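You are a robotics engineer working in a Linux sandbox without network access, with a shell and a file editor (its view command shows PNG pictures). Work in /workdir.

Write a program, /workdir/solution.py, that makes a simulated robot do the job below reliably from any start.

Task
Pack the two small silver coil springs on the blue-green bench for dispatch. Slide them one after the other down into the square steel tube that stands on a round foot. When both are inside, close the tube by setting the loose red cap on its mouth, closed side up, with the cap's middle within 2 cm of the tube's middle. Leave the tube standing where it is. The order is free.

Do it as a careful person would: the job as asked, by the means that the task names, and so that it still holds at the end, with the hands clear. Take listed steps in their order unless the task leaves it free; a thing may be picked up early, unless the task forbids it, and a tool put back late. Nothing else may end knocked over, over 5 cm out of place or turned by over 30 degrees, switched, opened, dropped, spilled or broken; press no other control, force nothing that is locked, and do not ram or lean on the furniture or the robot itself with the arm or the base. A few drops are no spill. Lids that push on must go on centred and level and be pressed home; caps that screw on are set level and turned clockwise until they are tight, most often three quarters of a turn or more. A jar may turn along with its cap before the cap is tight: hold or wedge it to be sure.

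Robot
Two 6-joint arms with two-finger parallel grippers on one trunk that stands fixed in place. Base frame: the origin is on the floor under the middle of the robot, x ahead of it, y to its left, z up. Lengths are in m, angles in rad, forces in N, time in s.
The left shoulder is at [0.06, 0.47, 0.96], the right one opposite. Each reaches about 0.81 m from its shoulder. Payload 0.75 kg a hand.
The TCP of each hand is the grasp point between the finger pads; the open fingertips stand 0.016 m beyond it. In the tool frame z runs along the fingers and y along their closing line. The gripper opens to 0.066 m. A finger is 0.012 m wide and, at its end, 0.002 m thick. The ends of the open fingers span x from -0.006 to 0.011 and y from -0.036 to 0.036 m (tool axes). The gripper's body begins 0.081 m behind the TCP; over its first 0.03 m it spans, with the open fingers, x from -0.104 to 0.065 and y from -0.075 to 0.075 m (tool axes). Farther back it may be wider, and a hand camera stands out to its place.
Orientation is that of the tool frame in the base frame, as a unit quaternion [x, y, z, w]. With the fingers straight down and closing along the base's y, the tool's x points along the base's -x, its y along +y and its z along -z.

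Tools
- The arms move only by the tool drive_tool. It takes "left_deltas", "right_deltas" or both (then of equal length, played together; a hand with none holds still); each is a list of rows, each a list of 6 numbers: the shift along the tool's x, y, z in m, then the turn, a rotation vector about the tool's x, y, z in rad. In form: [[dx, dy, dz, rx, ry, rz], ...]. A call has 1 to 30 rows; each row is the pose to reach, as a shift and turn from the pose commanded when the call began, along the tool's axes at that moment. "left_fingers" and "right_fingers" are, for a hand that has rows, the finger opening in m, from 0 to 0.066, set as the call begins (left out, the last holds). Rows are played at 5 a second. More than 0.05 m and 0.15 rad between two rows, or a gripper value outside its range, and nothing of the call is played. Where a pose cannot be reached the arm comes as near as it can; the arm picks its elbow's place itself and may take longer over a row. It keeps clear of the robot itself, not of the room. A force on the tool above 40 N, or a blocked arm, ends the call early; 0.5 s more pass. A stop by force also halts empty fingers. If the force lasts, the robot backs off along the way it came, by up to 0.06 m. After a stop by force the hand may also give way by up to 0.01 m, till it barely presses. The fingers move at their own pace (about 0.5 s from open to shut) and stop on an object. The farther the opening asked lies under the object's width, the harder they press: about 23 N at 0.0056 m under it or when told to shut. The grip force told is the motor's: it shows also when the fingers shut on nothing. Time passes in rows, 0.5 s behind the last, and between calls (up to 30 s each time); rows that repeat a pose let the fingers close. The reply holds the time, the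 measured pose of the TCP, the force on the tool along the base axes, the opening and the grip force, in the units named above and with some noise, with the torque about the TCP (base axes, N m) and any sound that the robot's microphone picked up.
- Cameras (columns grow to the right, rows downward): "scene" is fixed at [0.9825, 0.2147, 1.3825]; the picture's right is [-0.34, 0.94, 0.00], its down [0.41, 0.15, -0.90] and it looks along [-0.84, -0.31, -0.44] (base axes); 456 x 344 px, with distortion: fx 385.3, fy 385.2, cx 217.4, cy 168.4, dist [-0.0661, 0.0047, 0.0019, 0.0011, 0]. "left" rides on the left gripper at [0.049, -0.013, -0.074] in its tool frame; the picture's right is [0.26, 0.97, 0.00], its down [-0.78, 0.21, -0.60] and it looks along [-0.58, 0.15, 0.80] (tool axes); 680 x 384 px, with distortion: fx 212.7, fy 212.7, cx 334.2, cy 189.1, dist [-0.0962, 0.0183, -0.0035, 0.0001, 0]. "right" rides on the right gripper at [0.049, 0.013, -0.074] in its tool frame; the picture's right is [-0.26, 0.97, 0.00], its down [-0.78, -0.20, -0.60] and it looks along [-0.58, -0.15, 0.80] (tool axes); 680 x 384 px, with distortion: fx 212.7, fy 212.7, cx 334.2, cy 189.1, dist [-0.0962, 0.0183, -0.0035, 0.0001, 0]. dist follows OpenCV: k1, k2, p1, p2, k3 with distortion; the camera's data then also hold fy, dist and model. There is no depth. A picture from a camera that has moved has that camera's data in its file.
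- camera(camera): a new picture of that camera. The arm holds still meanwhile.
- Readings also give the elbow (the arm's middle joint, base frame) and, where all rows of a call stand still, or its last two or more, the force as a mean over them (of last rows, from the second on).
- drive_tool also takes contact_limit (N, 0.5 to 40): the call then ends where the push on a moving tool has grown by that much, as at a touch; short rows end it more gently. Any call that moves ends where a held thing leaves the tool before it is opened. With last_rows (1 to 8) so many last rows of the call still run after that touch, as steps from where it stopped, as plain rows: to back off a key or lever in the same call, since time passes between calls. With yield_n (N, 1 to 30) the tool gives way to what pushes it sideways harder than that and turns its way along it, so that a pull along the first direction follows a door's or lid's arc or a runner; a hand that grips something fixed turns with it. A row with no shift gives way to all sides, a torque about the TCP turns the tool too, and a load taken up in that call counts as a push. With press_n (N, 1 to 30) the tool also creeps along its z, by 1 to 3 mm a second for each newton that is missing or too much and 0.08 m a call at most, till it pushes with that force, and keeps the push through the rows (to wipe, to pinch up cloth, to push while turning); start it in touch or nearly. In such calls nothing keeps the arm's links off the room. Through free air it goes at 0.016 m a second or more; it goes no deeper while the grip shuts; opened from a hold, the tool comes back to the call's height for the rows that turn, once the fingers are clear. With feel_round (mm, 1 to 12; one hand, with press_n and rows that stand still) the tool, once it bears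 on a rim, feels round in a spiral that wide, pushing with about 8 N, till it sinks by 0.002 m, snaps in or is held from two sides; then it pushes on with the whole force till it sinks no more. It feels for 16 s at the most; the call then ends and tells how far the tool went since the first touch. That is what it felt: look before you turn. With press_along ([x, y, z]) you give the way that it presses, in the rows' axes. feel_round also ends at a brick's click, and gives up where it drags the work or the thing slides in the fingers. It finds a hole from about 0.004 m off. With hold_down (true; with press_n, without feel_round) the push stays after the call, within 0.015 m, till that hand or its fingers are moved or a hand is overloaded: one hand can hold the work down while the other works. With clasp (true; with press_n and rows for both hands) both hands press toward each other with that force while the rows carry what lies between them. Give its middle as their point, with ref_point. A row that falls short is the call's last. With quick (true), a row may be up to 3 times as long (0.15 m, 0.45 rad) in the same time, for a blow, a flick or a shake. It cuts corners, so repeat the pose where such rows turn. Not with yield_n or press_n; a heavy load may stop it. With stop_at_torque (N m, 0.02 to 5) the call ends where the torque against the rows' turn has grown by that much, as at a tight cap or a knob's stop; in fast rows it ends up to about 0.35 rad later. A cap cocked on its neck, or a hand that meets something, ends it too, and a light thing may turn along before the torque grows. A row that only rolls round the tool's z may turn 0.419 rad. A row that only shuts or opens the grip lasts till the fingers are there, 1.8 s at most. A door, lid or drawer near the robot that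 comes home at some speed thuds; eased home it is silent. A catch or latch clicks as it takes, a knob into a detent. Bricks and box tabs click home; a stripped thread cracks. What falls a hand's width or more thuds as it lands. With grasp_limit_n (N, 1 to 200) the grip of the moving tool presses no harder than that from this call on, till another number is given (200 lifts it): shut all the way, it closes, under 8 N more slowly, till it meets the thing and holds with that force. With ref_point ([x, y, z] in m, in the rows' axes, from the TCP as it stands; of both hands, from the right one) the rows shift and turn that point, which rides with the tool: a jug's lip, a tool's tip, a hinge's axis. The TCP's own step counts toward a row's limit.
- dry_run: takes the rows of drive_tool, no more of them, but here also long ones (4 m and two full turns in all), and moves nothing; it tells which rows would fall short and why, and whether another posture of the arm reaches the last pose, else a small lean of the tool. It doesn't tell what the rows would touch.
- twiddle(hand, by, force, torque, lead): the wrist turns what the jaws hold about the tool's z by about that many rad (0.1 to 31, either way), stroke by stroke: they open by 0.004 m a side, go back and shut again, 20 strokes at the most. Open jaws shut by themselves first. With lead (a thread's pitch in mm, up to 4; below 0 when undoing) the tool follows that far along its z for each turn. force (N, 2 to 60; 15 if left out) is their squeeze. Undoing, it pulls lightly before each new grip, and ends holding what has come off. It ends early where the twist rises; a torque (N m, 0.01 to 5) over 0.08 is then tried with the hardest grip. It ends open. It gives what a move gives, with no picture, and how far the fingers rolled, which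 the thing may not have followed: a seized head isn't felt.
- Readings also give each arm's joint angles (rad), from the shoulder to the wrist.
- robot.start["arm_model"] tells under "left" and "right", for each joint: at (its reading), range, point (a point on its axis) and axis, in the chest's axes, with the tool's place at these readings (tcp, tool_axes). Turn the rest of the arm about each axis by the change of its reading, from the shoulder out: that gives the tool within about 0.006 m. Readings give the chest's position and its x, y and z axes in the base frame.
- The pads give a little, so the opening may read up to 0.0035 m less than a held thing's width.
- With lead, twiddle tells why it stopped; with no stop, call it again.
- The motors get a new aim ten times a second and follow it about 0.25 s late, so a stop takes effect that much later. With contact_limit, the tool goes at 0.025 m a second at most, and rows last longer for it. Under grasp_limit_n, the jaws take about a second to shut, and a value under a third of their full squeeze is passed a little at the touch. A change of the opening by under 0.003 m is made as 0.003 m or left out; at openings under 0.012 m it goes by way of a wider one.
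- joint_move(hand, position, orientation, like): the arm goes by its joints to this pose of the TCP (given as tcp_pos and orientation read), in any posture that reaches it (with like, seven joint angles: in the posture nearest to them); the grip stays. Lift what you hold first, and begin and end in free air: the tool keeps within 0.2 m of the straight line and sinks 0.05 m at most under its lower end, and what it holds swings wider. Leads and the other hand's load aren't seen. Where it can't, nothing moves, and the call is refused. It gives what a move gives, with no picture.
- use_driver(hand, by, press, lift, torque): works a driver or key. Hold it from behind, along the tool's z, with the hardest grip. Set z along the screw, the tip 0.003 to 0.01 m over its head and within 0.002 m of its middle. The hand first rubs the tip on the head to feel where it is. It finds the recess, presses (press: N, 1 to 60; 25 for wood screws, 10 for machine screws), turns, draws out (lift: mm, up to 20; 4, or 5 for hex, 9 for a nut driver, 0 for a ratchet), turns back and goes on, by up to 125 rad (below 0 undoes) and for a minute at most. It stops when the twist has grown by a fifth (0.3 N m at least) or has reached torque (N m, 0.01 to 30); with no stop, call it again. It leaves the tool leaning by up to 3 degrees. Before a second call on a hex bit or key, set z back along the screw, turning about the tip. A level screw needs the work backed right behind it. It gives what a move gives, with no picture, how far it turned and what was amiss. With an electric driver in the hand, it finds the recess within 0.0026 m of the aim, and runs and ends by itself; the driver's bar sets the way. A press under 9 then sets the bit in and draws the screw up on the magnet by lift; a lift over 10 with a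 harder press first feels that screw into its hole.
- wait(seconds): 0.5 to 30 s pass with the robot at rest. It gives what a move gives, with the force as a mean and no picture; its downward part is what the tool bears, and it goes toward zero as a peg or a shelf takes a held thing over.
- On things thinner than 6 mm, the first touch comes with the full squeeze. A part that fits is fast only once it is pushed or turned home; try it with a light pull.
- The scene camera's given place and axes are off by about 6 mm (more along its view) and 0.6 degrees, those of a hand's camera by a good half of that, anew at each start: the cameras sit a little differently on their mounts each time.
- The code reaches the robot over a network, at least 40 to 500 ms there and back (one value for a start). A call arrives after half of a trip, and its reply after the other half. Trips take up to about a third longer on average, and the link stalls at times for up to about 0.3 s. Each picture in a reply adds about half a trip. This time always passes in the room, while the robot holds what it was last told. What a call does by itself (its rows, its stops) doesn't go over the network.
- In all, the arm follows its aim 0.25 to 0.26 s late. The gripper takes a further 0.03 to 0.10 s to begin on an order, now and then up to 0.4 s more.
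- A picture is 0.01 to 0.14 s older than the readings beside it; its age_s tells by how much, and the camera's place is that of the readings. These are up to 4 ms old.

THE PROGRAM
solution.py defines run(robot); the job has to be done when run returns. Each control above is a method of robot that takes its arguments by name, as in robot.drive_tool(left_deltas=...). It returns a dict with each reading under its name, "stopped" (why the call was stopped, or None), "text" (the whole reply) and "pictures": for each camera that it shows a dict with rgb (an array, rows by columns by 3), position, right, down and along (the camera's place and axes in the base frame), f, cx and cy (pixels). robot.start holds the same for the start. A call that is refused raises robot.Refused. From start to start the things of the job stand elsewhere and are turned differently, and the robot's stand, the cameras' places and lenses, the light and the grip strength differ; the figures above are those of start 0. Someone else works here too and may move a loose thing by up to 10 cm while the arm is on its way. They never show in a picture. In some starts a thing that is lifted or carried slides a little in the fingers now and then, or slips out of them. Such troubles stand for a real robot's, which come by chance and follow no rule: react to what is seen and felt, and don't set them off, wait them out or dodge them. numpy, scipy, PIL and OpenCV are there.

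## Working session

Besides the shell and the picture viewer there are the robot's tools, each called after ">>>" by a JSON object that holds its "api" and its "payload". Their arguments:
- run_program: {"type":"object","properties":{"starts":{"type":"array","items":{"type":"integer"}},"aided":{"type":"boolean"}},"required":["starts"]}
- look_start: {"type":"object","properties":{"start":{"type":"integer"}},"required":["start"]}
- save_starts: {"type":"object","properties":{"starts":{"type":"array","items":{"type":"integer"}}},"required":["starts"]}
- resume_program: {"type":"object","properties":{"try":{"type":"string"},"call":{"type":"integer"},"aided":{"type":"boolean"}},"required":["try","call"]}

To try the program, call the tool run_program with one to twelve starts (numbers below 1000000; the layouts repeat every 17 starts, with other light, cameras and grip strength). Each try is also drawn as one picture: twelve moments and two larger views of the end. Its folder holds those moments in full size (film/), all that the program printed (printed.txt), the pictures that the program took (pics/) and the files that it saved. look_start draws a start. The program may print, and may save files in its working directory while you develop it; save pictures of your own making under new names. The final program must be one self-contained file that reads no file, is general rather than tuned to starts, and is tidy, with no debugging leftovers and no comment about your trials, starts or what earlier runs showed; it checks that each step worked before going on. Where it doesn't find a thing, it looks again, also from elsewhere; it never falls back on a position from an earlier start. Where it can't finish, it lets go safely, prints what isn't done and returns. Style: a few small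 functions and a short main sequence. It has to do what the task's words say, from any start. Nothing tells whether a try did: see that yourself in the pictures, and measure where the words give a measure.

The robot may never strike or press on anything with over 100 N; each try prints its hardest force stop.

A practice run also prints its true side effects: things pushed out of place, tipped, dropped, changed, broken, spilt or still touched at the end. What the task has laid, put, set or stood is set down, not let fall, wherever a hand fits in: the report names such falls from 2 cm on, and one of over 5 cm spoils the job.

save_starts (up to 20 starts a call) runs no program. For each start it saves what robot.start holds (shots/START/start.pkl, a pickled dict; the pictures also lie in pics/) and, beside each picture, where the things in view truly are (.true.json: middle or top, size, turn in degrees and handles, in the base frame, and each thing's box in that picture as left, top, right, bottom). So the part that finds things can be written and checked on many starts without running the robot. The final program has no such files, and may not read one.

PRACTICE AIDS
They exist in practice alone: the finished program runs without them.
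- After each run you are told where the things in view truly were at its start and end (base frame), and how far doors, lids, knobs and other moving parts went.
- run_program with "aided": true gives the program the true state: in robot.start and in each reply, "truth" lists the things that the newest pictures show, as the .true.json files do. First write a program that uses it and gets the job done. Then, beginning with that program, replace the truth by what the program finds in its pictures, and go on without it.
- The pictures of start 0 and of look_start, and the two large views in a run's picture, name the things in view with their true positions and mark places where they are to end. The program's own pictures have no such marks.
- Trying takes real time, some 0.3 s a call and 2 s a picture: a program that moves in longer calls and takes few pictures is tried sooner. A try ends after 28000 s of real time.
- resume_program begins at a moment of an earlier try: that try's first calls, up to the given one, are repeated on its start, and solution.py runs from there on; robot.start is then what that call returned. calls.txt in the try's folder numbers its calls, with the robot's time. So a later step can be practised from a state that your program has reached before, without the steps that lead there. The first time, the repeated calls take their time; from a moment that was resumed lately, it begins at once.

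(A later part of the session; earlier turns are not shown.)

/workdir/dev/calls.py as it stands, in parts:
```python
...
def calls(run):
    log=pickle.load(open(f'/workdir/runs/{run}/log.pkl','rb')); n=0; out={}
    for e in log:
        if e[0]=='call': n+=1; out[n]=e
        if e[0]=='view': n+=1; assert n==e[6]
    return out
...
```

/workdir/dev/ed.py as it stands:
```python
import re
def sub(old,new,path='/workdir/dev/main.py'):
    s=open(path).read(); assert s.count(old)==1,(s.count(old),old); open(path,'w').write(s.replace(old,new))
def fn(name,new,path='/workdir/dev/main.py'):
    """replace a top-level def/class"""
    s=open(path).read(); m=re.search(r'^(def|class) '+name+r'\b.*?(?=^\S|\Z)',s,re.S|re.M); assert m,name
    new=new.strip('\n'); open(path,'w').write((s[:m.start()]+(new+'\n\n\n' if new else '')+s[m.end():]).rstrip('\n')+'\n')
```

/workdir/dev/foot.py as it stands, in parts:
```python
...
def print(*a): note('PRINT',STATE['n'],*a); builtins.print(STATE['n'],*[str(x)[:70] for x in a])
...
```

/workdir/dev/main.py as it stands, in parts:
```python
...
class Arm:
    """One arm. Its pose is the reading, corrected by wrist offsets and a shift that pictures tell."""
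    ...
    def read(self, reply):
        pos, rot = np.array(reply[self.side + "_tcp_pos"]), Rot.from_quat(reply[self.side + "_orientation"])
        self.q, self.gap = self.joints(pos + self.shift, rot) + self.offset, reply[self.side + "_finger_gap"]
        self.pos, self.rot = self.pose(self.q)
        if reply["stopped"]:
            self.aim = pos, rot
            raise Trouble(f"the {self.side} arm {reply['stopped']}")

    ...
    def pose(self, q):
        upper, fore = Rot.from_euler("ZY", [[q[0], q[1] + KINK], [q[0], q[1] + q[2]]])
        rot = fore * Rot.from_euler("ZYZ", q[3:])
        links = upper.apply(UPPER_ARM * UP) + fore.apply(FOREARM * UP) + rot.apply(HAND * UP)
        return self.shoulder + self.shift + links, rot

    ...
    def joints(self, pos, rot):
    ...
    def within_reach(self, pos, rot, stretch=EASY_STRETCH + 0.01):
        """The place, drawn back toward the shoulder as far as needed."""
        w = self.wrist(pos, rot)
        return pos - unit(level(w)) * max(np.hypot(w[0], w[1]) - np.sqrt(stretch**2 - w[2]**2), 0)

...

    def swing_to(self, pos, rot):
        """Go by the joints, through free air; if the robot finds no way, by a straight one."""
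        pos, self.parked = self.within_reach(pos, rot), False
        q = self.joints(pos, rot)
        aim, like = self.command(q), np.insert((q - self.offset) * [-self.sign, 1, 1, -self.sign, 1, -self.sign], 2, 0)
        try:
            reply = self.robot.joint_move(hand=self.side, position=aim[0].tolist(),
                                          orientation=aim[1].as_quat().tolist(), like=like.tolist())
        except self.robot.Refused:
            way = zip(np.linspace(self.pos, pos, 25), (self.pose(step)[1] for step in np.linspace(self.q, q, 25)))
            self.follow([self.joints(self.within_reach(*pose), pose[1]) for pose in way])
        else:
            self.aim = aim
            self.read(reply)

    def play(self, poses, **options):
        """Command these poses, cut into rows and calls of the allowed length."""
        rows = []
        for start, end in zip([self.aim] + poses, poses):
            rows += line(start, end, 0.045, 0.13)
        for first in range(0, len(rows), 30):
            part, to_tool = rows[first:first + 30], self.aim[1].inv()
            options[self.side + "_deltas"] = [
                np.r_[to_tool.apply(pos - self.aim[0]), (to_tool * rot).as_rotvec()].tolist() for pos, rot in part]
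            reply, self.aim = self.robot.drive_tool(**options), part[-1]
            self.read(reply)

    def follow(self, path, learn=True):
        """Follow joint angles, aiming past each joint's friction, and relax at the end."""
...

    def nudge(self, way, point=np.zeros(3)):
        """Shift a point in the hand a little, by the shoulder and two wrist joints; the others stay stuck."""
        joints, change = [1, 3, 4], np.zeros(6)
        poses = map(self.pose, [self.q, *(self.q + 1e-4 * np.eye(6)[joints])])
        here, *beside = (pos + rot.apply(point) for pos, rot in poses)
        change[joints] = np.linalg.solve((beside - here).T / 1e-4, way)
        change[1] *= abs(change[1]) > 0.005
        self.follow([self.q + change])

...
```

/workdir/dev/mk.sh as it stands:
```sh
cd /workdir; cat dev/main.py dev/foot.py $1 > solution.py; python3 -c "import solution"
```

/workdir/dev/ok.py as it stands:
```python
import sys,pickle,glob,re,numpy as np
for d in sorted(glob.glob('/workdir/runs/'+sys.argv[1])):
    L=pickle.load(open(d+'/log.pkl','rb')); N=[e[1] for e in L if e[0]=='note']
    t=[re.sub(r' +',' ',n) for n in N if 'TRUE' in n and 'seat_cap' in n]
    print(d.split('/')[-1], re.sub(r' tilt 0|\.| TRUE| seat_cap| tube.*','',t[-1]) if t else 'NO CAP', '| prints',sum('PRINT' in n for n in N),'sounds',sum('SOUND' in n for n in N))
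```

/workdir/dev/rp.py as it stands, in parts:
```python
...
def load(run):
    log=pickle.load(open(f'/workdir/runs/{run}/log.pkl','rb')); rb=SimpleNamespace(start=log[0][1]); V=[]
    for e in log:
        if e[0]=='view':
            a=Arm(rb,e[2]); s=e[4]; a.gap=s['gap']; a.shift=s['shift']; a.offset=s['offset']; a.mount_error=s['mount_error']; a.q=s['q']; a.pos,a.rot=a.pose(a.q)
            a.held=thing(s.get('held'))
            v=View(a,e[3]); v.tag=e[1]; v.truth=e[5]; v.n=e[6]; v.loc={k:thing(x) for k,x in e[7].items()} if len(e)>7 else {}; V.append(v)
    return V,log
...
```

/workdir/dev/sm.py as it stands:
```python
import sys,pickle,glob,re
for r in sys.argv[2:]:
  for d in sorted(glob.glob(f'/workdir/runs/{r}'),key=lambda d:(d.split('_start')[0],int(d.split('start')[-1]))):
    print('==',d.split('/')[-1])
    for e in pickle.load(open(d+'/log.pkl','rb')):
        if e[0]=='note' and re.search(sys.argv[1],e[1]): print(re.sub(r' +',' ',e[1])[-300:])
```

```bash
cd /workdir/dev; python3 ok.py '020_*'; python3 sm.py 'plan|STOP|HOOK|scene' 020_start202 | cut -c1-170; cat calls.py; python3 calls.py 020_start202 112 121 | cut -c1-260
```

```text
020_start200  254 spring [ -2 -1 -86] spring [ 0 0 -46] lid [ 0 1 11] | prints 3 sounds 0
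020_start202 NO CAP | prints 10 sounds 0
020_start308  212 spring [ 1 1 -86] spring [ -1 -2 -46] lid [ 0 0 11] | prints 2 sounds 0
020_start411  219 spring [ -1 0 -86] spring [ 1 -1 -46] lid [ 0 1 11] | prints 2 sounds 0
020_start500  147 spring [ 1 -1 -86] spring [ -1 1 -46] lid [-1 0 11] | prints 1 sounds 0
020_start503  213 spring [ 2 1 -86] spring [ -1 1 -46] lid [ 2 1 11] | prints 2 sounds 0
020_start504  262 spring [ 0 -1 -46] spring [ 2 -1 -86] lid [ 2 -1 11] | prints 3 sounds 0
020_start510  181 spring [ 0 2 -86] spring [ -1 0 -46] lid [ 1 0 11] | prints 1 sounds 0
== 020_start202
scene 37 [370.5 -56.1 970. ] [array([572., -62.]), array([434., 138.]), array([480., 48.])] full False packed 0
plan spring left pitch 35 q5 1.75 stretch 0.435 gap 32 full False
HOOK lay 52
plan down [387. 81.4 887. ] pitch 17 q5 2.00 stretch 0.549 gap 40
scene 99 [371.4 -56.3 970. ] [array([574., -62.]), array([390., 84.]), array([480., 48.])] full False packed 0
plan spring left pitch 35 q5 -2.43 stretch 0.413 gap 39 full False
plan spring left pitch 44 q5 1.21 stretch 0.489 gap 15 full False
plan down [383.1 156.3 892.5] pitch 44 q5 -1.69 stretch 0.349 gap 39
STOP 119 stopped in row 22 (left hand): the arm was blocked; the commanded pose is now the measured
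plan down [382.7 154.9 892.5] pitch 44 q5 -1.76 stretch 0.368 gap 39
STOP 121 stopped in row 22 (left hand): the arm was blocked; the commanded pose is now the measured
plan down [382.7 153.6 892.5] pitch 44 q5 -1.83 stretch 0.390 gap 39
STOP 123 stopped in row 22 (left hand): the arm was blocked; the commanded pose is now the measured
plan down [382.8 152.7 892.5] pitch 44 q5 -1.88 stretch 0.407 gap 39
STOP 125 stopped in row 23 (left hand): the arm was blocked; the commanded pose is now the measured
plan down [382.9 152.2 892.5] pitch 44 q5 -1.90 stretch 0.417 gap 39
STOP 127 stopped in row 24 (left hand): the arm was blocked; the commanded pose is now the measured
plan down [383. 151.8 892.5] pitch 44 q5 -1.92 stretch 0.425 gap 39
STOP 129 stopped in row 24 (left hand): the arm was blocked; the commanded pose is now the measured
plan down [383.2 151.4 892.5] pitch 44 q5 -1.94 stretch 0.433 gap 39
STOP 131 stopped in row 22 (left hand): the arm was blocked; the commanded pose is now the measured
plan down [383.3 151. 892.5] pitch 44 q5 -1.96 stretch 0.442 gap 39
STOP 133 stopped in row 22 (left hand): the arm was blocked; the commanded pose is now the measured
import sys,pickle,numpy as np
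def calls(run):
    log=pickle.load(open(f'/workdir/runs/{run}/log.pkl','rb')); n=0; out={}
    for e in log:
        if e[0]=='call': n+=1; out[n]=e
        if e[0]=='view': n+=1; assert n==e[6]
    return out
if __name__=='__main__':
    C=calls(sys.argv[1]); np.set_printoptions(precision=1,suppress=True,linewidth=200)
    for n in range(int(sys.argv[2]),int(sys.argv[3])+1):
        if n not in C: continue
        _,name,kw,r=C[n]; s=kw.get('hand') or ('left' if 'left_deltas' in kw else 'right')
        print(n,name[:5],s[0],'t %.1f'%r['t'],'rows',len(kw.get(s+'_deltas',[])),kw.get(s+'_fingers',''),np.array(r[s+'_tcp_pos'])*1000,'F',np.array(r[s+'_force']),'gap %.1f'%(1000*r[s+'_finger_gap']),r[s+'_grip_force'],(r['stopped'] or '')[:40],[l for l in r['text'].split('\n') if 'sound' in l.lower()])
112 drive l t 198.7 rows 5  [377.1  67.8 869.1] F [-1.3  4.3 -1. ] gap 65.8 0.0  []
114 drive l t 200.7 rows 3  [381.5  69.4 865.1] F [-2.4  6.2  0.2] gap 65.8 0.0  []
115 drive l t 203.3 rows 2 0.0 [381.9  69.5 865.8] F [ 1.3 -5.6  1.1] gap 26.9 17.9  []
116 drive l t 205.3 rows 7  [383.6  65.7 892.2] F [-0.2 -0.1 -2.9] gap 26.9 18.1  []
117 drive l t 208.0 rows 10  [ 383.7   67.  1075.8] F [-4.3 11.3 -7.6] gap 26.9 18.1  []
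118 joint l t 212.9 rows 0  [ 411.5  110.5 1105.7] F [ 7.7 -8.4  7.9] gap 26.9 18.2  []
119 drive l t 218.5 rows 22  [ 411.7  110.4 1105.7] F [  7.3 -11.1  10.5] gap 26.9 17.6 stopped in row 22 (left hand): the arm w []
120 joint l t 222.0 rows 0  [ 432.2  105.3 1122.9] F [  7.2 -11.   13.5] gap 26.9 18.1  []
121 drive l t 227.6 rows 22  [ 431.   103.9 1122.6] F [ 4.4 -5.9  5.3] gap 26.9 17.9 stopped in row 22 (left hand): the arm w []
```

View /workdir/runs/020_start202/film.png

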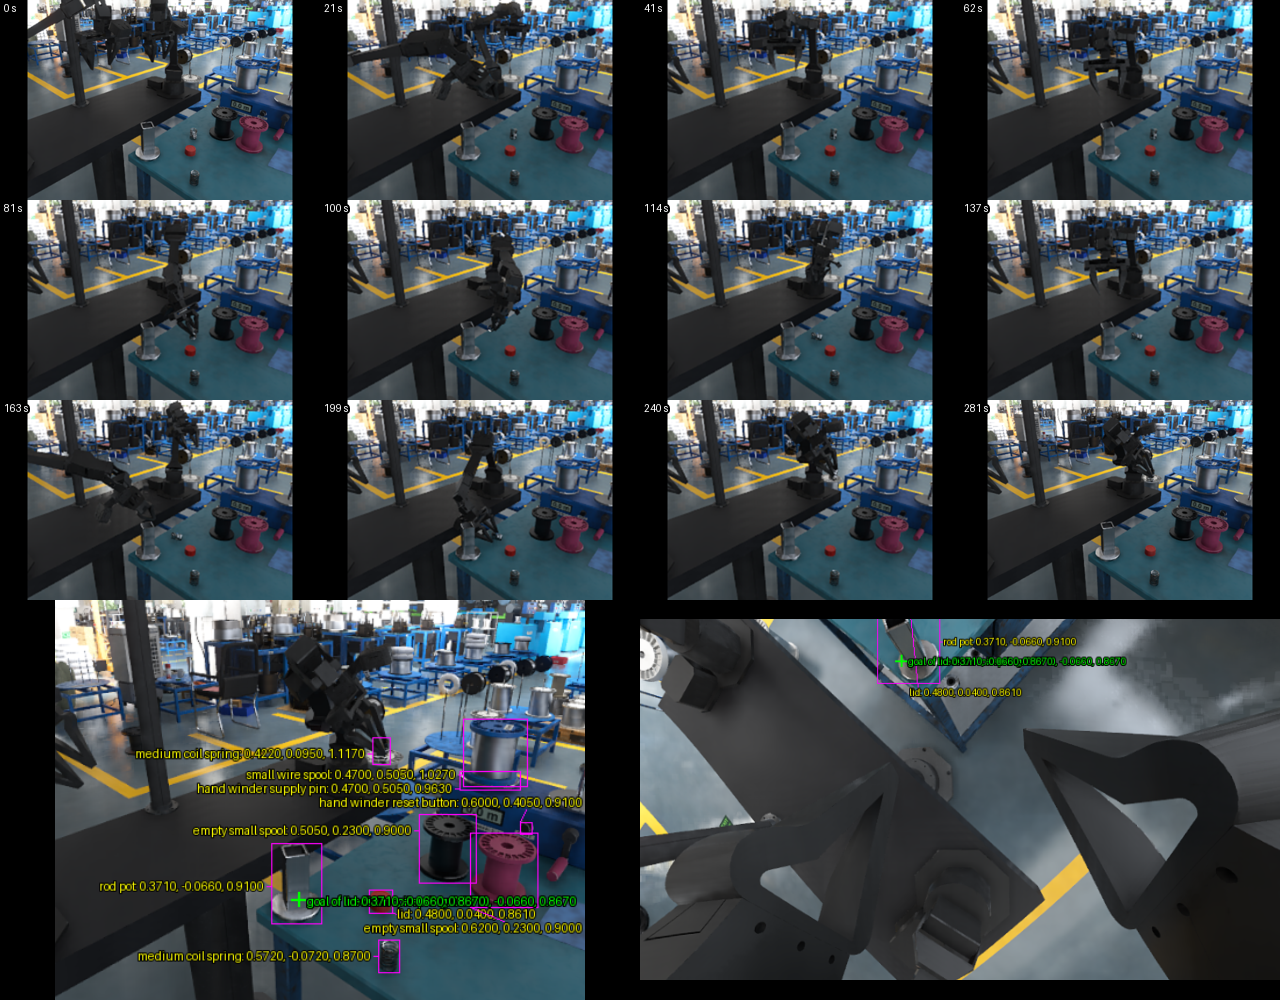

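```bash
cd /workdir/dev; python3 - <<'E'
from calls import *
np.set_printoptions(precision=2,suppress=True,linewidth=200)
C=calls('020_start202')
for n in (117,118,119,120):
    _,name,kw,r=C[n]; print(n,name,np.array(r['left_joint angles']),np.array(kw.get('like',[])),np.array(kw.get('position',[])),np.array(r['left_elbow']))
print(C[118][3]['text'][:600]); print(C[119][3]['text'][:600])
L=pickle.load(open('/workdir/runs/020_start202/log.pkl','rb'))
m=L[0][1]['arm_model']['left']
print([(j['range']) for j in (m['joints'] if 'joints' in m else m.values()) if isinstance(j,dict)])
# range of joint angles and misses over all runs
import glob
Q=[];
for d in glob.glob('/workdir/runs/01[1-8]_*')+glob.glob('/workdir/runs/020_*'):
    for n,(_,name,kw,r) in calls(d.split('/')[-1]).items():
        if name=='joint_move':
            s=kw['hand']; miss=np.linalg.norm(np.array(r[s+'_tcp_pos'])-kw['position']); dq=np.abs(np.array(r[s+'_joint angles'])-kw['like']).max()
            if miss>0.025 or dq>0.15: print(d[14:],n,s,round(miss,3),np.array(kw['like']),np.array(r[s+'_joint angles']))
            if '020_start202' not in d: Q.append(np.array(r[s+'_joint angles'])*([-1,1,1,1,-1,1,-1] if s=='left' else 1))
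print(np.min(Q,0),np.max(Q,0))
E
```

```text
117 drive_tool [ 1.18  0.46  0.    1.07 -0.8   1.55 -1.65] [] [] [0.13 0.3  1.2 ]
118 joint_move [ 0.93  0.87  0.    0.03 -0.43  2.22  0.4 ] [ 0.97 -0.06  0.    1.76 -0.6   0.9   0.88] [0.38 0.15 1.08] [0.22 0.26 1.11]
119 drive_tool [ 0.93  0.87  0.    0.03 -0.43  2.22  0.4 ] [] [] [0.22 0.26 1.11]
120 joint_move [ 0.95  0.86  0.    0.03 -0.56  2.1   0.57] [ 1.03  0.01  0.    1.68 -0.69  1.05  1.1 ] [0.38 0.15 1.08] [0.21 0.25 1.11]
t: 212.9
left_tcp_pos: [0.4115, 0.1105, 1.1057]
left_orientation: [0.128, 0.977, 0.125, 0.112]
left_force: [7.7, -8.4, 7.9]
left_wrist_torque: [0.17, 0.34, 0.04]
left_finger_gap: 0.0269
left_grip_force: 18.2
left_joint angles: [0.929, 0.869, 0.0, 0.033, -0.428, 2.218, 0.401]
left_elbow: [0.22, 0.2559, 1.108]
right_tcp_pos: [0.2598, -0.3458, 1.1653]
right_orientation: [0.861, 0.412, 0.274, -0.121]
right_force: [1.0, 1.4, 0.0]
right_wrist_torque: [0.0, -0.07, -0.06]
right_finger_gap: 0.066
right_grip_force: 0.1
right_joint angles: [0.29, -0.712, 0.0, 1.932, 0.319, 1.4, 2.569]
right_elbow: [-0.08
t: 218.5
left_tcp_pos: [0.4117, 0.1104, 1.1057]
left_orientation: [0.129, 0.977, 0.126, 0.113]
left_force: [7.3, -11.1, 10.5]
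left_wrist_torque: [0.06, 0.23, 0.02]
left_finger_gap: 0.0269
left_grip_force: 17.6
left_joint angles: [0.929, 0.869, 0.0, 0.033, -0.429, 2.217, 0.401]
left_elbow: [0.22, 0.2559, 1.108]
right_tcp_pos: [0.2599, -0.3462, 1.1654]
right_orientation: [0.861, 0.411, 0.274, -0.121]
right_force: [-0.5, 3.1, -0.2]
right_wrist_torque: [0.01, -0.3, -0.15]
right_finger_gap: 0.066
right_grip_force: 0.2
right_joint angles: [0.288, -0.712, 0.0, 1.932, 0.319, 1.4, 2.567]
right_elbow: [
[]
013_start210 180 left 0.029 [0.77 0.43 0.   1.05 0.14 0.99 2.78] [0.77 0.48 0.   1.05 0.13 0.98 2.78]
018_start431 109 left 0.028 [ 0.91  0.44  0.    1.04 -0.33  1.02 -2.72] [ 0.91  0.48  0.    1.04 -0.34  1.   -2.71]
012_start210 86 left 0.029 [ 0.9   0.45  0.    1.02 -0.33  1.01 -2.73] [ 0.9   0.5   0.    1.02 -0.32  1.01 -2.74]
020_start504 117 left 0.025 [ 0.8   0.64  0.    0.89 -0.69  0.71  0.77] [ 0.81  0.68  0.    0.89 -0.69  0.72  0.79]
020_start202 118 left 0.054 [ 0.97 -0.06  0.    1.76 -0.6   0.9   0.88] [ 0.93  0.87  0.    0.03 -0.43  2.22  0.4 ]
020_start202 120 left 0.078 [ 1.03  0.01  0.    1.68 -0.69  1.05  1.1 ] [ 0.95  0.86  0.    0.03 -0.56  2.1   0.57]
020_start202 122 left 0.088 [ 1.06  0.08  0.    1.59 -0.74  1.21  1.27] [ 0.98  0.86  0.    0.03 -0.65  2.05  0.68]
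020_start202 124 left 0.092 [ 1.08  0.14  0.    1.52 -0.76  1.32  1.36] [ 1.01  0.86  0.    0.03 -0.71  2.03  0.76]
020_start202 126 left 0.094 [ 1.08  0.17  0.    1.47 -0.76  1.38  1.41] [ 1.02  0.86  0.    0.03 -0.75  2.02  0.83]
020_start202 128 left 0.091 [ 1.09  0.2   0.    1.43 -0.77  1.43  1.45] [ 1.03  0.87  0.    0.03 -0.79  2.03  0.88]
020_start202 130 left 0.085 [ 1.09  0.23  0.    1.39 -0.77  1.48  1.48] [ 1.05  0.89  0.    0.03 -0.85  2.05  0.92]
020_start202 132 left 0.085 [ 1.09  0.26  0.    1.34 -0.77  1.53  1.52] [ 1.06  0.9   0.    0.03 -0.89  2.05  0.94]
[-1.33 -0.72  0.    0.88 -0.74  0.72 -2.86] [1.26 0.68 0.   1.97 0.75 1.99 2.85]
```

```bash
cd /workdir/dev; python3 - <<'E'
from calls import *
C=calls('020_start202'); r=C[117][3]; kw=C[118][2]
open('/workdir/solution.py','w').write(f'''
import numpy as np
np.set_printoptions(precision=2,suppress=True)
def show(t,r): print(t,np.array(r['left_tcp_pos']),np.array(r['left_joint angles']),(r['stopped'] or '')[:50])
def run(robot):
    show('start',robot.start)
    back=dict(hand='left',position={list(r['left_tcp_pos'])},orientation={list(r['left_orientation'])},like={list(r['left_joint angles'])})
    goal={kw!r}
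    from scipy.spatial.transform import Rotation as Rot
    def rows(r):
        R=Rot.from_quat(r['left_orientation']); return [np.r_[R.inv().apply(np.array(goal['position'])-r['left_tcp_pos']),(R.inv()*Rot.from_quat(goal['orientation'])).as_rotvec()].tolist()]
    try:
        r=robot.joint_move(**back); show('back',r)
        print(robot.dry_run(left_deltas=rows(r))['text'][-500:])
        r=robot.joint_move(**goal); show('goal',r)
        r=robot.joint_move(**back); show('back',r)
        g=dict(goal); del g['like']
        r=robot.joint_move(**g); show('goal, no like',r)
    except robot.Refused as e: print('refused',e)
''')
E
sed -n 116,121p ../runs/020_start202/calls.txt | cut -c1-120
```

```text
116 205.3 s drive_tool
117 208.0 s drive_tool
118 212.9 s joint_move
119 218.5 s drive_tool
120 222.0 s joint_move
121 227.6 s drive_tool
```

>>> {"api": "resume_program", "payload": {"try": "020_start202", "call": 118}}

```text
start 202: the program ran to its end; ended at 229 s after 5 calls; force stops 0; side effects: rawspring is still touched; picture: runs/021_start202/film.png
truly, at the start (base frame, m): medium coil spring middle [0.435, 0.126, 0.87], turned 54.0 degrees; rod pot middle [0.371, -0.066, 0.91], turned -122.0 degrees; medium coil spring middle [0.572, -0.072, 0.87], turned -28.0 degrees; lid middle [0.48, 0.04, 0.861], turned 0.0 degrees; empty small spool middle [0.505, 0.23, 0.9], turned -134.0 degrees
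truly, at the end (base frame, m): medium coil spring middle [0.386, 0.146, 1.051], turned -83.0 degrees; rod pot middle [0.371, -0.066, 0.91], turned -122.0 degrees; medium coil spring middle [0.572, -0.072, 0.87], turned -28.0 degrees; lid middle [0.48, 0.04, 0.861], turned 0.0 degrees; empty small spool middle [0.505, 0.23, 0.9], turned -134.0 degrees; empty small spool middle [0.62, 0.23, 0.9], turned -167.0 degrees; hand winder reset button middle [0.6, 0.405, 0.91], slid to -0.0 (shut 0.0, open 0.004); small wire spool middle [0.47, 0.505, 1.027], turned 102.0 degrees; hand winder supply pin middle [0.47, 0.505, 0.963], turned to 0.0 degrees (shut 0.0, open 360.0); hand winder crank handle middle [0.69, 0.375, 0.891], turned to 0.0 degrees (shut 0.0, open 360.0); rag middle [0.767, 0.229, 0.851], its own corners [[0.714, 0.16, 0.851], [0.822, 0.168, 0.851], [0.819, 0.296, 0.851], [0.711, 0.288, 0.851]], 100% lying open
truly, parts that move: hand winder supply pin turns from 0 (shut) to 360 (open) degrees: 0 at the start, 0 to 0 on the way, 0 at the end; hand winder reset button slides from 0 (shut) to 4 (open) mm: -0 at the start, -0 to -0 on the way, -0 at the end; hand winder crank handle turns from 0 (shut) to 360 (open) degrees: 0 at the start, 0 to 0 on the way, 0 at the end; hand winder take-up pin turns from 0 (shut) to 360 (open) degrees: 0 at the start, 0 to 0 on the way, 0 at the end; setter bench shims drawer slides from 0 (shut) to 392 (open) mm: 0 at the start, 0 to 0 on the way, 0 at the end
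start [0.41 0.11 1.11] [ 0.93  0.87  0.    0.03 -0.43  2.22  0.4 ] 
back [0.38 0.06 1.05] [ 1.17  0.5   0.    1.07 -0.79  1.55 -1.64] 
every row is in reach
goal [0.39 0.15 1.06] [ 0.97 -0.02  0.    1.75 -0.59  0.9   0.87] 
back [0.39 0.06 1.05] [ 1.17  0.5   0.    1.08 -0.79  1.54 -1.64] 
goal, no like [0.39 0.15 1.06] [ 0.97 -0.02  0.    1.75 -0.59  0.9   0.87]
```

```bash
cd /workdir/dev; python3 - <<'E'
from ed import *
s=open('main.py').read()
a=s.index('    def swing_to(self'); b=s.index('    def play(self')
s=s[:a]+s[b:]
sub_new='''    def swing_to(self, pos, rot):
        """Go in a straight line through free air, the wrist turning the way round that its joints allow."""
        pos, self.parked = self.within_reach(pos, rot), False
        q = self.joints(pos, rot)
        n = int(max(np.linalg.norm(pos - self.pos) / 0.015, np.abs(q - self.q).max() / 0.1)) + 2
        way = zip(np.linspace(self.pos, pos, n), (self.pose(step)[1] for step in np.linspace(self.q, q, n)))
        self.follow([self.joints(self.within_reach(*pose), pose[1]) for pose in way])

'''
a=s.index('    def nudge(self'); s=s[:a]+sub_new+s[a:]
open('main.py','w').write(s)
E
python3 - <<'E'
from rp import *
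from calls import calls
import os
np.set_printoptions(precision=2)
lo=[];hi=[];N=[];J=[]
for d in glob.glob('/workdir/runs/01[2-8]_*')+glob.glob('/workdir/runs/020_*'):
    if not os.path.exists(d+'/log.pkl'): continue
    r=os.path.basename(d); C=calls(r); st=pickle.load(open(d+'/log.pkl','rb'))[0][1]; prev=st
    for n,(_,name,kw,rep) in sorted(C.items()):
        if name=='joint_move' and not(r=='020_start202' and n>118):
            a=Arm(SimpleNamespace(start=st),kw['hand']); a.read(dict(prev,stopped=None)); P=[]
            a.follow=lambda p: P.extend(p); q0=a.q
            a.swing_to(np.array(kw['position']),Rot.from_quat(kw['orientation'])); P=np.array([q0]+P)
            lo.append(P.min(0)); hi.append(P.max(0)); N.append(len(P)); J.append(np.abs(np.diff(P,axis=0)).max(0))
        prev=rep
print(len(N),np.min(lo,0),np.max(hi,0),np.percentile(N,[50,95,100]),np.max(J,0))
m=st['arm_model']['left']; print([j['range'] for j in m['joints']] if 'joints' in m else str(m)[:600])
E
```

```text
997 [-1.34 -0.73  0.44 -0.75  0.6  -2.86] [1.31 0.67 1.99 0.82 2.17 3.05] [26. 55. 58.] [0.14 0.27 0.44 0.11 0.18 0.12]
{'at': [1.03952, 0.18326, 0.0, 1.00671, -0.00105, 1.96367, 1.03795], 'range': [[-3.05433, 3.05433], [-1.81514, 1.22173], [0.0, 0.0], [0.03491, 3.10669], [-3.05433, 3.05433], [-1.8326, 2.19911], [-3.05433, 3.05433]], 'point': [[0.06, 0.47, -0.048], [0.06, 0.47, 0.0], [0.06, 0.47, 0.0], [0.1174, 0.3724, 0.2841], [0.2114, 0.2123, 0.3585], [0.2584, 0.1323, 0.3956], [0.2579, 0.1334, 0.2909]], 'axis': [[0.0, 0.0, -1.0], [0.8622, 0.5066, 0.0], [0.0, 0.0, 0.0], [0.8622, 0.5066, 0.0], [-0.4703, 0.8004, -0.3717], [0.862, 0.5069, 0.0009], [0.0053, -0.0109, 0.9999]], 'slides': [False, False, False, False,
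```

```bash
cd /workdir/dev; cp hook3.py hook4.py; echo "MODES={(0.371,-0.066):'lay'}" >> hook4.py; sh mk.sh dev/hook4.py; grep -n "Refused\|joint_move" main.py
```

```text
864:        except (Trouble, robot.Refused) as trouble:
867:        with suppress(Trouble, robot.Refused):
```

>>> {"api": "run_program", "payload": {"starts": [202,512,513,514,515,516,517,518,519,520], "aided": true}}

```text
start 202: the program ran to its end; ended at 580 s after 273 calls; force stops 0; side effects: none; picture: runs/022_start202/film.png
truly, at the start (base frame, m): medium coil spring middle [0.435, 0.126, 0.87], turned 54.0 degrees; rod pot middle [0.371, -0.066, 0.91], turned -122.0 degrees; medium coil spring middle [0.572, -0.072, 0.87], turned -28.0 degrees; lid middle [0.48, 0.04, 0.861], turned 0.0 degrees; empty small spool middle [0.505, 0.23, 0.9], turned -134.0 degrees
truly, at the end (base frame, m): rod pot middle [0.371, -0.065, 0.91], turned -122.0 degrees; lid middle [0.371, -0.064, 0.981], turned -12.0 degrees; small wire spool middle [0.47, 0.505, 1.027], turned 102.0 degrees; hand winder supply pin middle [0.47, 0.505, 0.963], turned to 0.0 degrees (shut 0.0, open 360.0); empty small spool middle [0.505, 0.23, 0.9], turned -134.0 degrees; hand winder reset button middle [0.6, 0.405, 0.91], slid to -0.0 (shut 0.0, open 0.004)
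truly, parts that move: hand winder supply pin turns from 0 (shut) to 360 (open) degrees: 0 at the start, 0 to 0 on the way, 0 at the end; hand winder reset button slides from 0 (shut) to 4 (open) mm: -0 at the start, -0 to -0 on the way, -0 at the end; hand winder crank handle turns from 0 (shut) to 360 (open) degrees: 0 at the start, 0 to 0 on the way, 0 at the end; hand winder take-up pin turns from 0 (shut) to 360 (open) degrees: 0 at the start, 0 to 0 on the way, 0 at the end; setter bench shims drawer slides from 0 (shut) to 392 (open) mm: 0 at the start, 0 to 0 on the way, 0 at the end
54 Trying again: lay
54 Looking again: there is no room to reach the tube in this grip
118 Looking again: there is no room to reach the tube in this grip

start 512: the program ran to its end; ended at 286 s after 146 calls; force stops 0; side effects: none; picture: runs/022_start512/film.png
truly, at the start (base frame, m): medium coil spring middle [0.33, 0.166, 0.87], turned 71.0 degrees; rod pot middle [0.393, -0.02, 0.91], turned -41.0 degrees; medium coil spring middle [0.607, 0.014, 0.87], turned 153.0 degrees; lid middle [0.43, 0.09, 0.861], turned 0.0 degrees; empty small spool middle [0.455, 0.28, 0.9], turned -134.0 degrees; empty small spool middle [0.57, 0.28, 0.9], turned -167.0 degrees; small wire spool middle [0.42, 0.555, 1.027], turned 102.0 degrees
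truly, at the end (base frame, m): rod pot middle [0.393, -0.019, 0.91], turned -41.0 degrees; lid middle [0.393, -0.02, 0.981], turned -3.0 degrees; small wire spool middle [0.42, 0.555, 1.027], turned 102.0 degrees; hand winder supply pin middle [0.42, 0.555, 0.963], turned to 0.0 degrees (shut 0.0, open 360.0); empty small spool middle [0.455, 0.28, 0.9], turned -134.0 degrees; hand winder reset button middle [0.55, 0.455, 0.91], slid to -0.0 (shut 0.0, open 0.004); empty small spool middle [0.57, 0.28, 0.9], turned -167.0 degrees
truly, parts that move: hand winder supply pin turns from 0 (shut) to 360 (open) degrees: 0 at the start, 0 to 0 on the way, 0 at the end; hand winder reset button slides from 0 (shut) to 4 (open) mm: -0 at the start, -0 to -0 on the way, -0 at the end; hand winder crank handle turns from 0 (shut) to 360 (open) degrees: 0 at the start, 0 to 0 on the way, 0 at the end; setter bench shims drawer slides from 0 (shut) to 392 (open) mm: 0 at the start, 0 to 0 on the way, 0 at the end

start 513: the program ran to its end; ended at 273 s after 146 calls; force stops 0; side effects: none; picture: runs/022_start513/film.png
truly, at the start (base frame, m): medium coil spring middle [0.332, 0.101, 0.87], turned 29.0 degrees; rod pot middle [0.364, -0.104, 0.91], turned 158.0 degrees; medium coil spring middle [0.587, -0.037, 0.87], turned 121.0 degrees; lid middle [0.43, -0.01, 0.861], turned 0.0 degrees; empty small spool middle [0.455, 0.18, 0.9], turned -134.0 degrees; empty small spool middle [0.57, 0.18, 0.9], turned -167.0 degrees; small wire spool middle [0.42, 0.455, 1.027], turned 102.0 degrees; hand winder supply pin middle [0.42, 0.455, 0.963], turned to 0.0 degrees (shut 0.0, open 360.0)
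truly, at the end (base frame, m): rod pot middle [0.363, -0.104, 0.91], turned 158.0 degrees; lid middle [0.363, -0.104, 0.981], turned -11.0 degrees; small wire spool middle [0.42, 0.455, 1.027], turned 102.0 degrees; hand winder supply pin middle [0.42, 0.455, 0.963], turned to 0.0 degrees (shut 0.0, open 360.0); empty small spool middle [0.455, 0.18, 0.9], turned -134.0 degrees; hand winder reset button middle [0.55, 0.355, 0.91], slid to -0.0 (shut 0.0, open 0.004); hand winder take-up pin middle [0.62, 0.455, 0.964], turned to 0.0 degrees (shut 0.0, open 360.0); empty small spool middle [0.57, 0.18, 0.9], turned -167.0 degrees
truly, parts that move: hand winder supply pin turns from 0 (shut) to 360 (open) degrees: 0 at the start, 0 to 0 on the way, 0 at the end; hand winder reset button slides from 0 (shut) to 4 (open) mm: -0 at the start, -0 to -0 on the way, -0 at the end; hand winder take-up pin turns from 0 (shut) to 360 (open) degrees: 0 at the start, 0 to 0 on the way, 0 at the end; hand winder crank handle turns from 0 (shut) to 360 (open) degrees: 0 at the start, 0 to 0 on the way, 0 at the end

start 514: the program ran to its end; ended at 289 s after 141 calls; force stops 0; side effects: none; picture: runs/022_start514/film.png
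truly, at the start (base frame, m): medium coil spring middle [0.469, 0.071, 0.87], turned -156.0 degrees; rod pot middle [0.47, -0.104, 0.91], turned -114.0 degrees; medium coil spring middle [0.563, -0.051, 0.87], turned 101.0 degrees; lid middle [0.48, -0.01, 0.861], turned 0.0 degrees; small wire spool middle [0.47, 0.455, 1.027], turned 102.0 degrees; hand winder supply pin middle [0.47, 0.455, 0.963], turned to 0.0 degrees (shut 0.0, open 360.0); hand winder reset button middle [0.6, 0.355, 0.91], slid to -0.0 (shut 0.0, open 0.004); hand winder take-up pin middle [0.67, 0.455, 0.964], turned to 0.0 degrees (shut 0.0, open 360.0); empty small spool middle [0.505, 0.18, 0.9], turned -134.0 degrees
truly, at the end (base frame, m): medium coil spring middle [0.472, -0.104, 0.884], turned -158.0 degrees; rod pot middle [0.47, -0.105, 0.91], turned -114.0 degrees; medium coil spring middle [0.47, -0.106, 0.924], turned 101.0 degrees; lid middle [0.475, -0.105, 0.981], turned 23.0 degrees; small wire spool middle [0.47, 0.455, 1.027], turned 102.0 degrees; hand winder supply pin middle [0.47, 0.455, 0.963], turned to 0.0 degrees (shut 0.0, open 360.0); empty small spool middle [0.505, 0.18, 0.9], turned -134.0 degrees; hand winder reset button middle [0.6, 0.355, 0.91], slid to -0.0 (shut 0.0, open 0.004)
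truly, parts that move: hand winder supply pin turns from 0 (shut) to 360 (open) degrees: 0 at the start, 0 to 0 on the way, 0 at the end; hand winder reset button slides from 0 (shut) to 4 (open) mm: -0 at the start, -0 to -0 on the way, -0 at the end; hand winder take-up pin turns from 0 (shut) to 360 (open) degrees: 0 at the start, 0 to 0 on the way, 0 at the end; hand winder crank handle turns from 0 (shut) to 360 (open) degrees: 0 at the start, 0 to 0 on the way, 0 at the end; setter bench shims drawer slides from 0 (shut) to 392 (open) mm: 0 at the start, 0 to 0 on the way, 0 at the end

start 515: the program ran to its end; ended at 287 s after 142 calls; force stops 0; side effects: none; picture: runs/022_start515/film.png
truly, at the start (base frame, m): medium coil spring middle [0.435, 0.048, 0.87], turned -178.0 degrees; rod pot middle [0.438, -0.057, 0.91], turned -111.0 degrees; medium coil spring middle [0.665, -0.108, 0.87], turned -35.0 degrees; lid middle [0.53, -0.01, 0.861], turned 0.0 degrees; empty small spool middle [0.555, 0.18, 0.9], turned -134.0 degrees
truly, at the end (base frame, m): rod pot middle [0.438, -0.057, 0.91], turned -111.0 degrees; lid middle [0.438, -0.058, 0.981], turned -4.0 degrees; small wire spool middle [0.52, 0.455, 1.027], turned 102.0 degrees; hand winder supply pin middle [0.52, 0.455, 0.963], turned to 0.0 degrees (shut 0.0, open 360.0); empty small spool middle [0.555, 0.18, 0.9], turned -134.0 degrees
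truly, parts that move: hand winder supply pin turns from 0 (shut) to 360 (open) degrees: 0 at the start, 0 to 0 on the way, 0 at the end; hand winder reset button slides from 0 (shut) to 4 (open) mm: -0 at the start, -0 to -0 on the way, -0 at the end; hand winder crank handle turns from 0 (shut) to 360 (open) degrees: 0 at the start, 0 to 0 on the way, 0 at the end; hand winder take-up pin turns from 0 (shut) to 360 (open) degrees: 0 at the start, 0 to 0 on the way, 0 at the end; setter bench shims drawer slides from 0 (shut) to 392 (open) mm: 0 at the start, 0 to 0 on the way, 0 at the end

start 516: the program ran to its end; ended at 253 s after 141 calls; force stops 0; side effects: none; picture: runs/022_start516/film.png
truly, at the start (base frame, m): medium coil spring middle [0.376, 0.202, 0.87], turned -175.0 degrees; rod pot middle [0.42, -0.063, 0.91], turned 37.0 degrees; medium coil spring middle [0.55, 0.019, 0.87], turned 77.0 degrees; lid middle [0.48, 0.04, 0.861], turned 0.0 degrees; empty small spool middle [0.505, 0.23, 0.9], turned -134.0 degrees; small wire spool middle [0.47, 0.505, 1.027], turned 102.0 degrees; empty small spool middle [0.62, 0.23, 0.9], turned -167.0 degrees; hand winder supply pin middle [0.47, 0.505, 0.963], turned to 0.0 degrees (shut 0.0, open 360.0); hand winder reset button middle [0.6, 0.405, 0.91], slid to -0.0 (shut 0.0, open 0.004)
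truly, at the end (base frame, m): rod pot middle [0.42, -0.063, 0.91], turned 37.0 degrees; lid middle [0.419, -0.063, 0.981], turned -12.0 degrees; small wire spool middle [0.47, 0.505, 1.027], turned 102.0 degrees; hand winder supply pin middle [0.47, 0.505, 0.963], turned to 0.0 degrees (shut 0.0, open 360.0); empty small spool middle [0.505, 0.23, 0.9], turned -134.0 degrees; hand winder reset button middle [0.6, 0.405, 0.91], slid to -0.0 (shut 0.0, open 0.004)
truly, parts that move: hand winder supply pin turns from 0 (shut) to 360 (open) degrees: 0 at the start, 0 to 0 on the way, 0 at the end; hand winder reset button slides from 0 (shut) to 4 (open) mm: -0 at the start, -0 to -0 on the way, -0 at the end; hand winder crank handle turns from 0 (shut) to 360 (open) degrees: 0 at the start, 0 to 0 on the way, 0 at the end; hand winder take-up pin turns from 0 (shut) to 360 (open) degrees: 0 at the start, 0 to 0 on the way, 0 at the end; setter bench shims drawer slides from 0 (shut) to 392 (open) mm: 0 at the start, 0 to 0 on the way, 0 at the end

start 517: the program ran to its end; ended at 248 s after 136 calls; force stops 0; side effects: none; picture: runs/022_start517/film.png
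truly, at the start (base frame, m): medium coil spring middle [0.504, 0.144, 0.87], turned -109.0 degrees; rod pot middle [0.436, -0.024, 0.91], turned -13.0 degrees; medium coil spring middle [0.609, 0.012, 0.87], turned -114.0 degrees; lid middle [0.53, 0.09, 0.861], turned 0.0 degrees; empty small spool middle [0.555, 0.28, 0.9], turned -134.0 degrees; small wire spool middle [0.52, 0.555, 1.027], turned 102.0 degrees
truly, at the end (base frame, m): rod pot middle [0.436, -0.024, 0.91], turned -13.0 degrees; lid middle [0.435, -0.025, 0.981], turned -10.0 degrees; small wire spool middle [0.52, 0.555, 1.027], turned 102.0 degrees; hand winder supply pin middle [0.52, 0.555, 0.963], turned to 0.0 degrees (shut 0.0, open 360.0); empty small spool middle [0.555, 0.28, 0.9], turned -134.0 degrees
truly, parts that move: hand winder supply pin turns from 0 (shut) to 360 (open) degrees: 0 at the start, 0 to 0 on the way, 0 at the end; hand winder reset button slides from 0 (shut) to 4 (open) mm: -0 at the start, -0 to -0 on the way, -0 at the end; hand winder crank handle turns from 0 (shut) to 360 (open) degrees: 0 at the start, 0 to 0 on the way, 0 at the end; setter bench shims drawer slides from 0 (shut) to 392 (open) mm: 0 at the start, 0 to 0 on the way, 0 at the end

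start 518: the program ran to its end; ended at 332 s after 152 calls; force stops 5, the hardest at 40 N; side effects: none; picture: runs/022_start518/film.png
truly, at the start (base frame, m): medium coil spring middle [0.477, 0.121, 0.87], turned -140.0 degrees; rod pot middle [0.374, -0.02, 0.91], turned -13.0 degrees; medium coil spring middle [0.637, -0.042, 0.87], turned 12.0 degrees; lid middle [0.48, 0.04, 0.861], turned 0.0 degrees; empty small spool middle [0.505, 0.23, 0.9], turned -134.0 degrees
truly, at the end (base frame, m): rod pot middle [0.374, -0.019, 0.91], turned -13.0 degrees; lid middle [0.374, -0.019, 0.981], turned -25.0 degrees; small wire spool middle [0.47, 0.505, 1.027], turned 102.0 degrees; hand winder supply pin middle [0.47, 0.505, 0.963], turned to 0.0 degrees (shut 0.0, open 360.0); empty small spool middle [0.505, 0.23, 0.9], turned -134.0 degrees; hand winder reset button middle [0.6, 0.405, 0.91], slid to -0.0 (shut 0.0, open 0.004)
truly, parts that move: hand winder supply pin turns from 0 (shut) to 360 (open) degrees: 0 at the start, 0 to 0 on the way, 0 at the end; hand winder reset button slides from 0 (shut) to 4 (open) mm: -0 at the start, -0 to -0 on the way, -0 at the end; hand winder crank handle turns from 0 (shut) to 360 (open) degrees: 0 at the start, 0 to 0 on the way, 0 at the end; hand winder take-up pin turns from 0 (shut) to 360 (open) degrees: 0 at the start, 0 to 0 on the way, 0 at the end; setter bench shims drawer slides from 0 (shut) to 392 (open) mm: 0 at the start, 0 to 0 on the way, 0 at the end
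90 Trying again: the right hand cannot rise

start 519: the program ran to its end; ended at 334 s after 144 calls; force stops 0; side effects: none; picture: runs/022_start519/film.png
truly, at the start (base frame, m): medium coil spring middle [0.399, 0.039, 0.87], turned 151.0 degrees; rod pot middle [0.37, -0.063, 0.91], turned -179.0 degrees; medium coil spring middle [0.598, -0.069, 0.87], turned 99.0 degrees; lid middle [0.48, 0.04, 0.861], turned 0.0 degrees; empty small spool middle [0.505, 0.23, 0.9], turned -134.0 degrees
truly, at the end (base frame, m): rod pot middle [0.37, -0.063, 0.91], turned -179.0 degrees; lid middle [0.37, -0.061, 0.981], turned -11.0 degrees; small wire spool middle [0.47, 0.505, 1.027], turned 102.0 degrees; hand winder supply pin middle [0.47, 0.505, 0.963], turned to 0.0 degrees (shut 0.0, open 360.0); empty small spool middle [0.505, 0.23, 0.9], turned -134.0 degrees; hand winder reset button middle [0.6, 0.405, 0.91], slid to -0.0 (shut 0.0, open 0.004)
truly, parts that move: hand winder supply pin turns from 0 (shut) to 360 (open) degrees: 0 at the start, 0 to 0 on the way, 0 at the end; hand winder reset button slides from 0 (shut) to 4 (open) mm: -0 at the start, -0 to -0 on the way, -0 at the end; hand winder crank handle turns from 0 (shut) to 360 (open) degrees: 0 at the start, 0 to 0 on the way, 0 at the end; setter bench shims drawer slides from 0 (shut) to 392 (open) mm: 0 at the start, 0 to 0 on the way, 0 at the end

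start 520: the program ran to its end; ended at 283 s after 140 calls; force stops 0; side effects: none; picture: runs/022_start520/film.png
truly, at the start (base frame, m): medium coil spring middle [0.293, 0.02, 0.87], turned 176.0 degrees; rod pot middle [0.355, -0.076, 0.91], turned -60.0 degrees; medium coil spring middle [0.465, -0.042, 0.87], turned -73.0 degrees; lid middle [0.43, 0.04, 0.861], turned 0.0 degrees; empty small spool middle [0.455, 0.23, 0.9], turned -134.0 degrees; empty small spool middle [0.57, 0.23, 0.9], turned -167.0 degrees
truly, at the end (base frame, m): rod pot middle [0.355, -0.076, 0.91], turned -60.0 degrees; lid middle [0.357, -0.076, 0.981], turned -11.0 degrees; small wire spool middle [0.42, 0.505, 1.027], turned 102.0 degrees; hand winder supply pin middle [0.42, 0.505, 0.963], turned to 0.0 degrees (shut 0.0, open 360.0); empty small spool middle [0.455, 0.23, 0.9], turned -134.0 degrees; hand winder reset button middle [0.55, 0.405, 0.91], slid to -0.0 (shut 0.0, open 0.004); empty small spool middle [0.57, 0.23, 0.9], turned -167.0 degrees
truly, parts that move: hand winder supply pin turns from 0 (shut) to 360 (open) degrees: 0 at the start, 0 to 0 on the way, 0 at the end; hand winder reset button slides from 0 (shut) to 4 (open) mm: -0 at the start, -0 to -0 on the way, -0 at the end; hand winder crank handle turns from 0 (shut) to 360 (open) degrees: 0 at the start, 0 to 0 on the way, 0 at the end; hand winder take-up pin turns from 0 (shut) to 360 (open) degrees: 0 at the start, 0 to 0 on the way, 0 at the end; setter bench shims drawer slides from 0 (shut) to 392 (open) mm: 0 at the start, 0 to 0 on the way, 0 at the end
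```

```bash
cd /workdir/dev; python3 ok.py '022_*'; python3 sm.py 'plan|STOP' 022_start518 | cut -c1-170; python3 calls.py 022_start518 78 98 | cut -c1-150; python3 sm.py 'plan cap|measure_held|seat_cap' 022_start514 | tail -4; python3 calls.py 022_start514 128 139 | cut -c1-150
```

```text
022_start202  269 spring [ 1 -3 -86] tilt 180 spring [ 0 -1 -46] lid [ 0 1 11] | prints 3 sounds 0
022_start512  143 spring [ 0 1 -86] spring [ 2 0 -46] lid [ 0 -1 11] | prints 0 sounds 0
022_start513  142 spring [ 2 0 -86] spring [ 2 -1 -46] lid [ 0 0 11] | prints 0 sounds 0
022_start514  138 spring [ 2 1 -86] spring [ 0 -1 -46] lid [ 5 0 11] | prints 0 sounds 0
022_start515  138 spring [ 1 -1 -86] spring [ 2 1 -46] lid [ 0 -1 11] | prints 0 sounds 0
022_start516  137 spring [ -1 1 -86] spring [ 0 -2 -46] lid [-1 0 11] | prints 0 sounds 0
022_start517  132 spring [ 1 2 -86] spring [ 2 1 -46] lid [-1 -1 11] | prints 0 sounds 0
022_start518  149 spring [ 1 1 -86] spring [ 1 -3 -46] lid [ 0 0 11] | prints 1 sounds 0
022_start519  140 spring [ -1 2 -86] spring [ 2 1 -46] lid [ 0 2 11] | prints 0 sounds 0
022_start520  136 spring [ -2 1 -86] spring [ 2 0 -46] lid [ 2 0 11] | prints 0 sounds 0
== 022_start518
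plan spring left pitch 35 q5 1.59 stretch 0.509 gap 22 full False
plan spring right pitch 44 q5 -2.66 stretch 0.591 gap 31 full False
STOP 88 stopped in row 7 (right hand): the force on the tool passed its limit at 40 N (the reading
STOP 89 stopped in row 7 (right hand): the force on the tool passed its limit at 40 N (the reading
STOP 90 stopped in row 3 (right hand): the force on the tool passed its limit at 40 N (the reading
STOP 91 stopped in row 4 (right hand): the force on the tool passed its limit at 40 N (the reading
STOP 92 stopped in row 3 (right hand): the force on the tool passed its limit at 40 N (the reading
plan cap left pitch 35 q5 -2.57 stretch 0.494 gap 27 full True
78 drive r t 186.9 rows 9  [613.3 -68.1 948. ] F [10.5  9.8  4.3] gap 66.0 0.1  []
80 drive r t 190.2 rows 8  [638.9 -48.2 905.9] F [6.7 4.3 1.5] gap 66.0 0.2  []
82 drive r t 193.1 rows 5  [637.4 -45.3 874.7] F [-2.6 -2.1 -1.4] gap 66.0 0.0  []
84 drive r t 195.4 rows 3  [638.2 -47.6 874.6] F [16.1 14.1 -1.3] gap 66.0 0.0  []
85 drive r t 196.8 rows 3  [637.4 -47.4 875.3] F [10.  10.  -2.8] gap 66.0 0.1  []
86 drive r t 198.3 rows 3  [638.8 -46.6 880.7] F [ 0.6  2.1 -0.9] gap 66.0 0.1  []
87 drive r t 201.2 rows 2 0.0 [640.1 -46.1 884.4] F [13.9 12.9  0. ] gap 26.7 18.8  []
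88 drive r t 203.4 rows 7  [643.9 -44.4 916.4] F [15.4 13.2  3.9] gap 26.7 19.1 stopped in row 7 (right hand): the force []
89 drive r t 205.7 rows 7  [645.5 -43.6 953.3] F [17.  12.9  3.5] gap 26.7 19.2 stopped in row 7 (right hand): the force []
90 drive r t 207.1 rows 7  [645.9 -44.5 968.1] F [-3.4 -1.6  3. ] gap 26.7 18.8 stopped in row 3 (right hand): the force []
91 drive r t 208.5 rows 7  [646.7 -45.7 980. ] F [-15.9 -14.6  -3.7] gap 26.7 19.5 stopped in row 4 (right hand): the force []
92 drive r t 209.9 rows 7  [646.  -47.3 989.2] F [-15.7 -13.   -0.5] gap 26.7 19.4 stopped in row 3 (right hand): the force []
93 drive r t 212.1 rows 7  [ 644.5  -49.  1019.1] F [-1.4 -0.9 -4.2] gap 26.7 18.7  []
94 drive r t 214.1 rows 6  [ 624.7  -66.7 1032.8] F [ 5.   3.1 -2.9] gap 26.7 18.8  []
95 drive r t 221.0 rows 30  [ 354.6   27.2 1039.8] F [ 3.8  7.6 -4.7] gap 26.7 19.2  []
96 drive r t 222.0 rows 1  [ 354.5   26.9 1040.1] F [2.1 5.9 0.4] gap 26.7 18.8  []
98 drive r t 226.0 rows 11  [ 302.6  -89.9 1034.9] F [0.7 9.  1.5] gap 26.7 19.0  []
plan cap right pitch 44 q5 -1.57 stretch 0.560 gap 7 full True
 fit 126 measure_held fit_outline 0.60 [-1.4 -1.3 0.1] [-0.2 -0.1]
 TRUE 138 seat_cap spring [ 2. 1. -86.] tilt 0 spring [ 0. -1. -46.] tilt 0 lid [ 5. 0. 11.] tilt 0 tube [ 470. -105.]
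 fit 138 seat_cap fit_outline 0.76 [ 2.8 -0.8 1.1] [-0.3 -0.6]
129 drive r t 266.1 rows 5  [ 405.7 -138.  1006.7] F [ 1.9  0.5 -0.4] gap 38.1 10.0  []
131 drive r t 267.7 rows 4  [ 427.  -130.6 1005.2] F [-1.4 -2.6 -0.4] gap 38.1 9.8  []
133 drive r t 270.6 rows 7  [ 470.3 -105.9  997.5] F [-0.9 -2.7 -1.3] gap 38.1 10.0  []
134 drive r t 272.6 rows 7  [ 471.8 -105.1  989.5] F [4.5 6.4 5.8] gap 38.1 9.8  []
135 drive r t 275.3 rows 2 0.049600000000000005 [ 472.7 -105.8  990.5] F [1.8 1.3 0.3] gap 50.2 0.1  []
136 drive r t 277.3 rows 7  [ 470.5 -108.2 1025.8] F [5.7 8.  2.6] gap 50.2 0.0  []
137 drive r t 279.2 rows 2 0.066 [ 470.6 -108.3 1025.8] F [-0.9 -1.6 -2.6] gap 66.0 0.1  []
139 drive r t 281.6 rows 7  [ 468.1 -111.4 1050.8] F [-4.  -5.1 -4.5] gap 66.0 0.1  []
```

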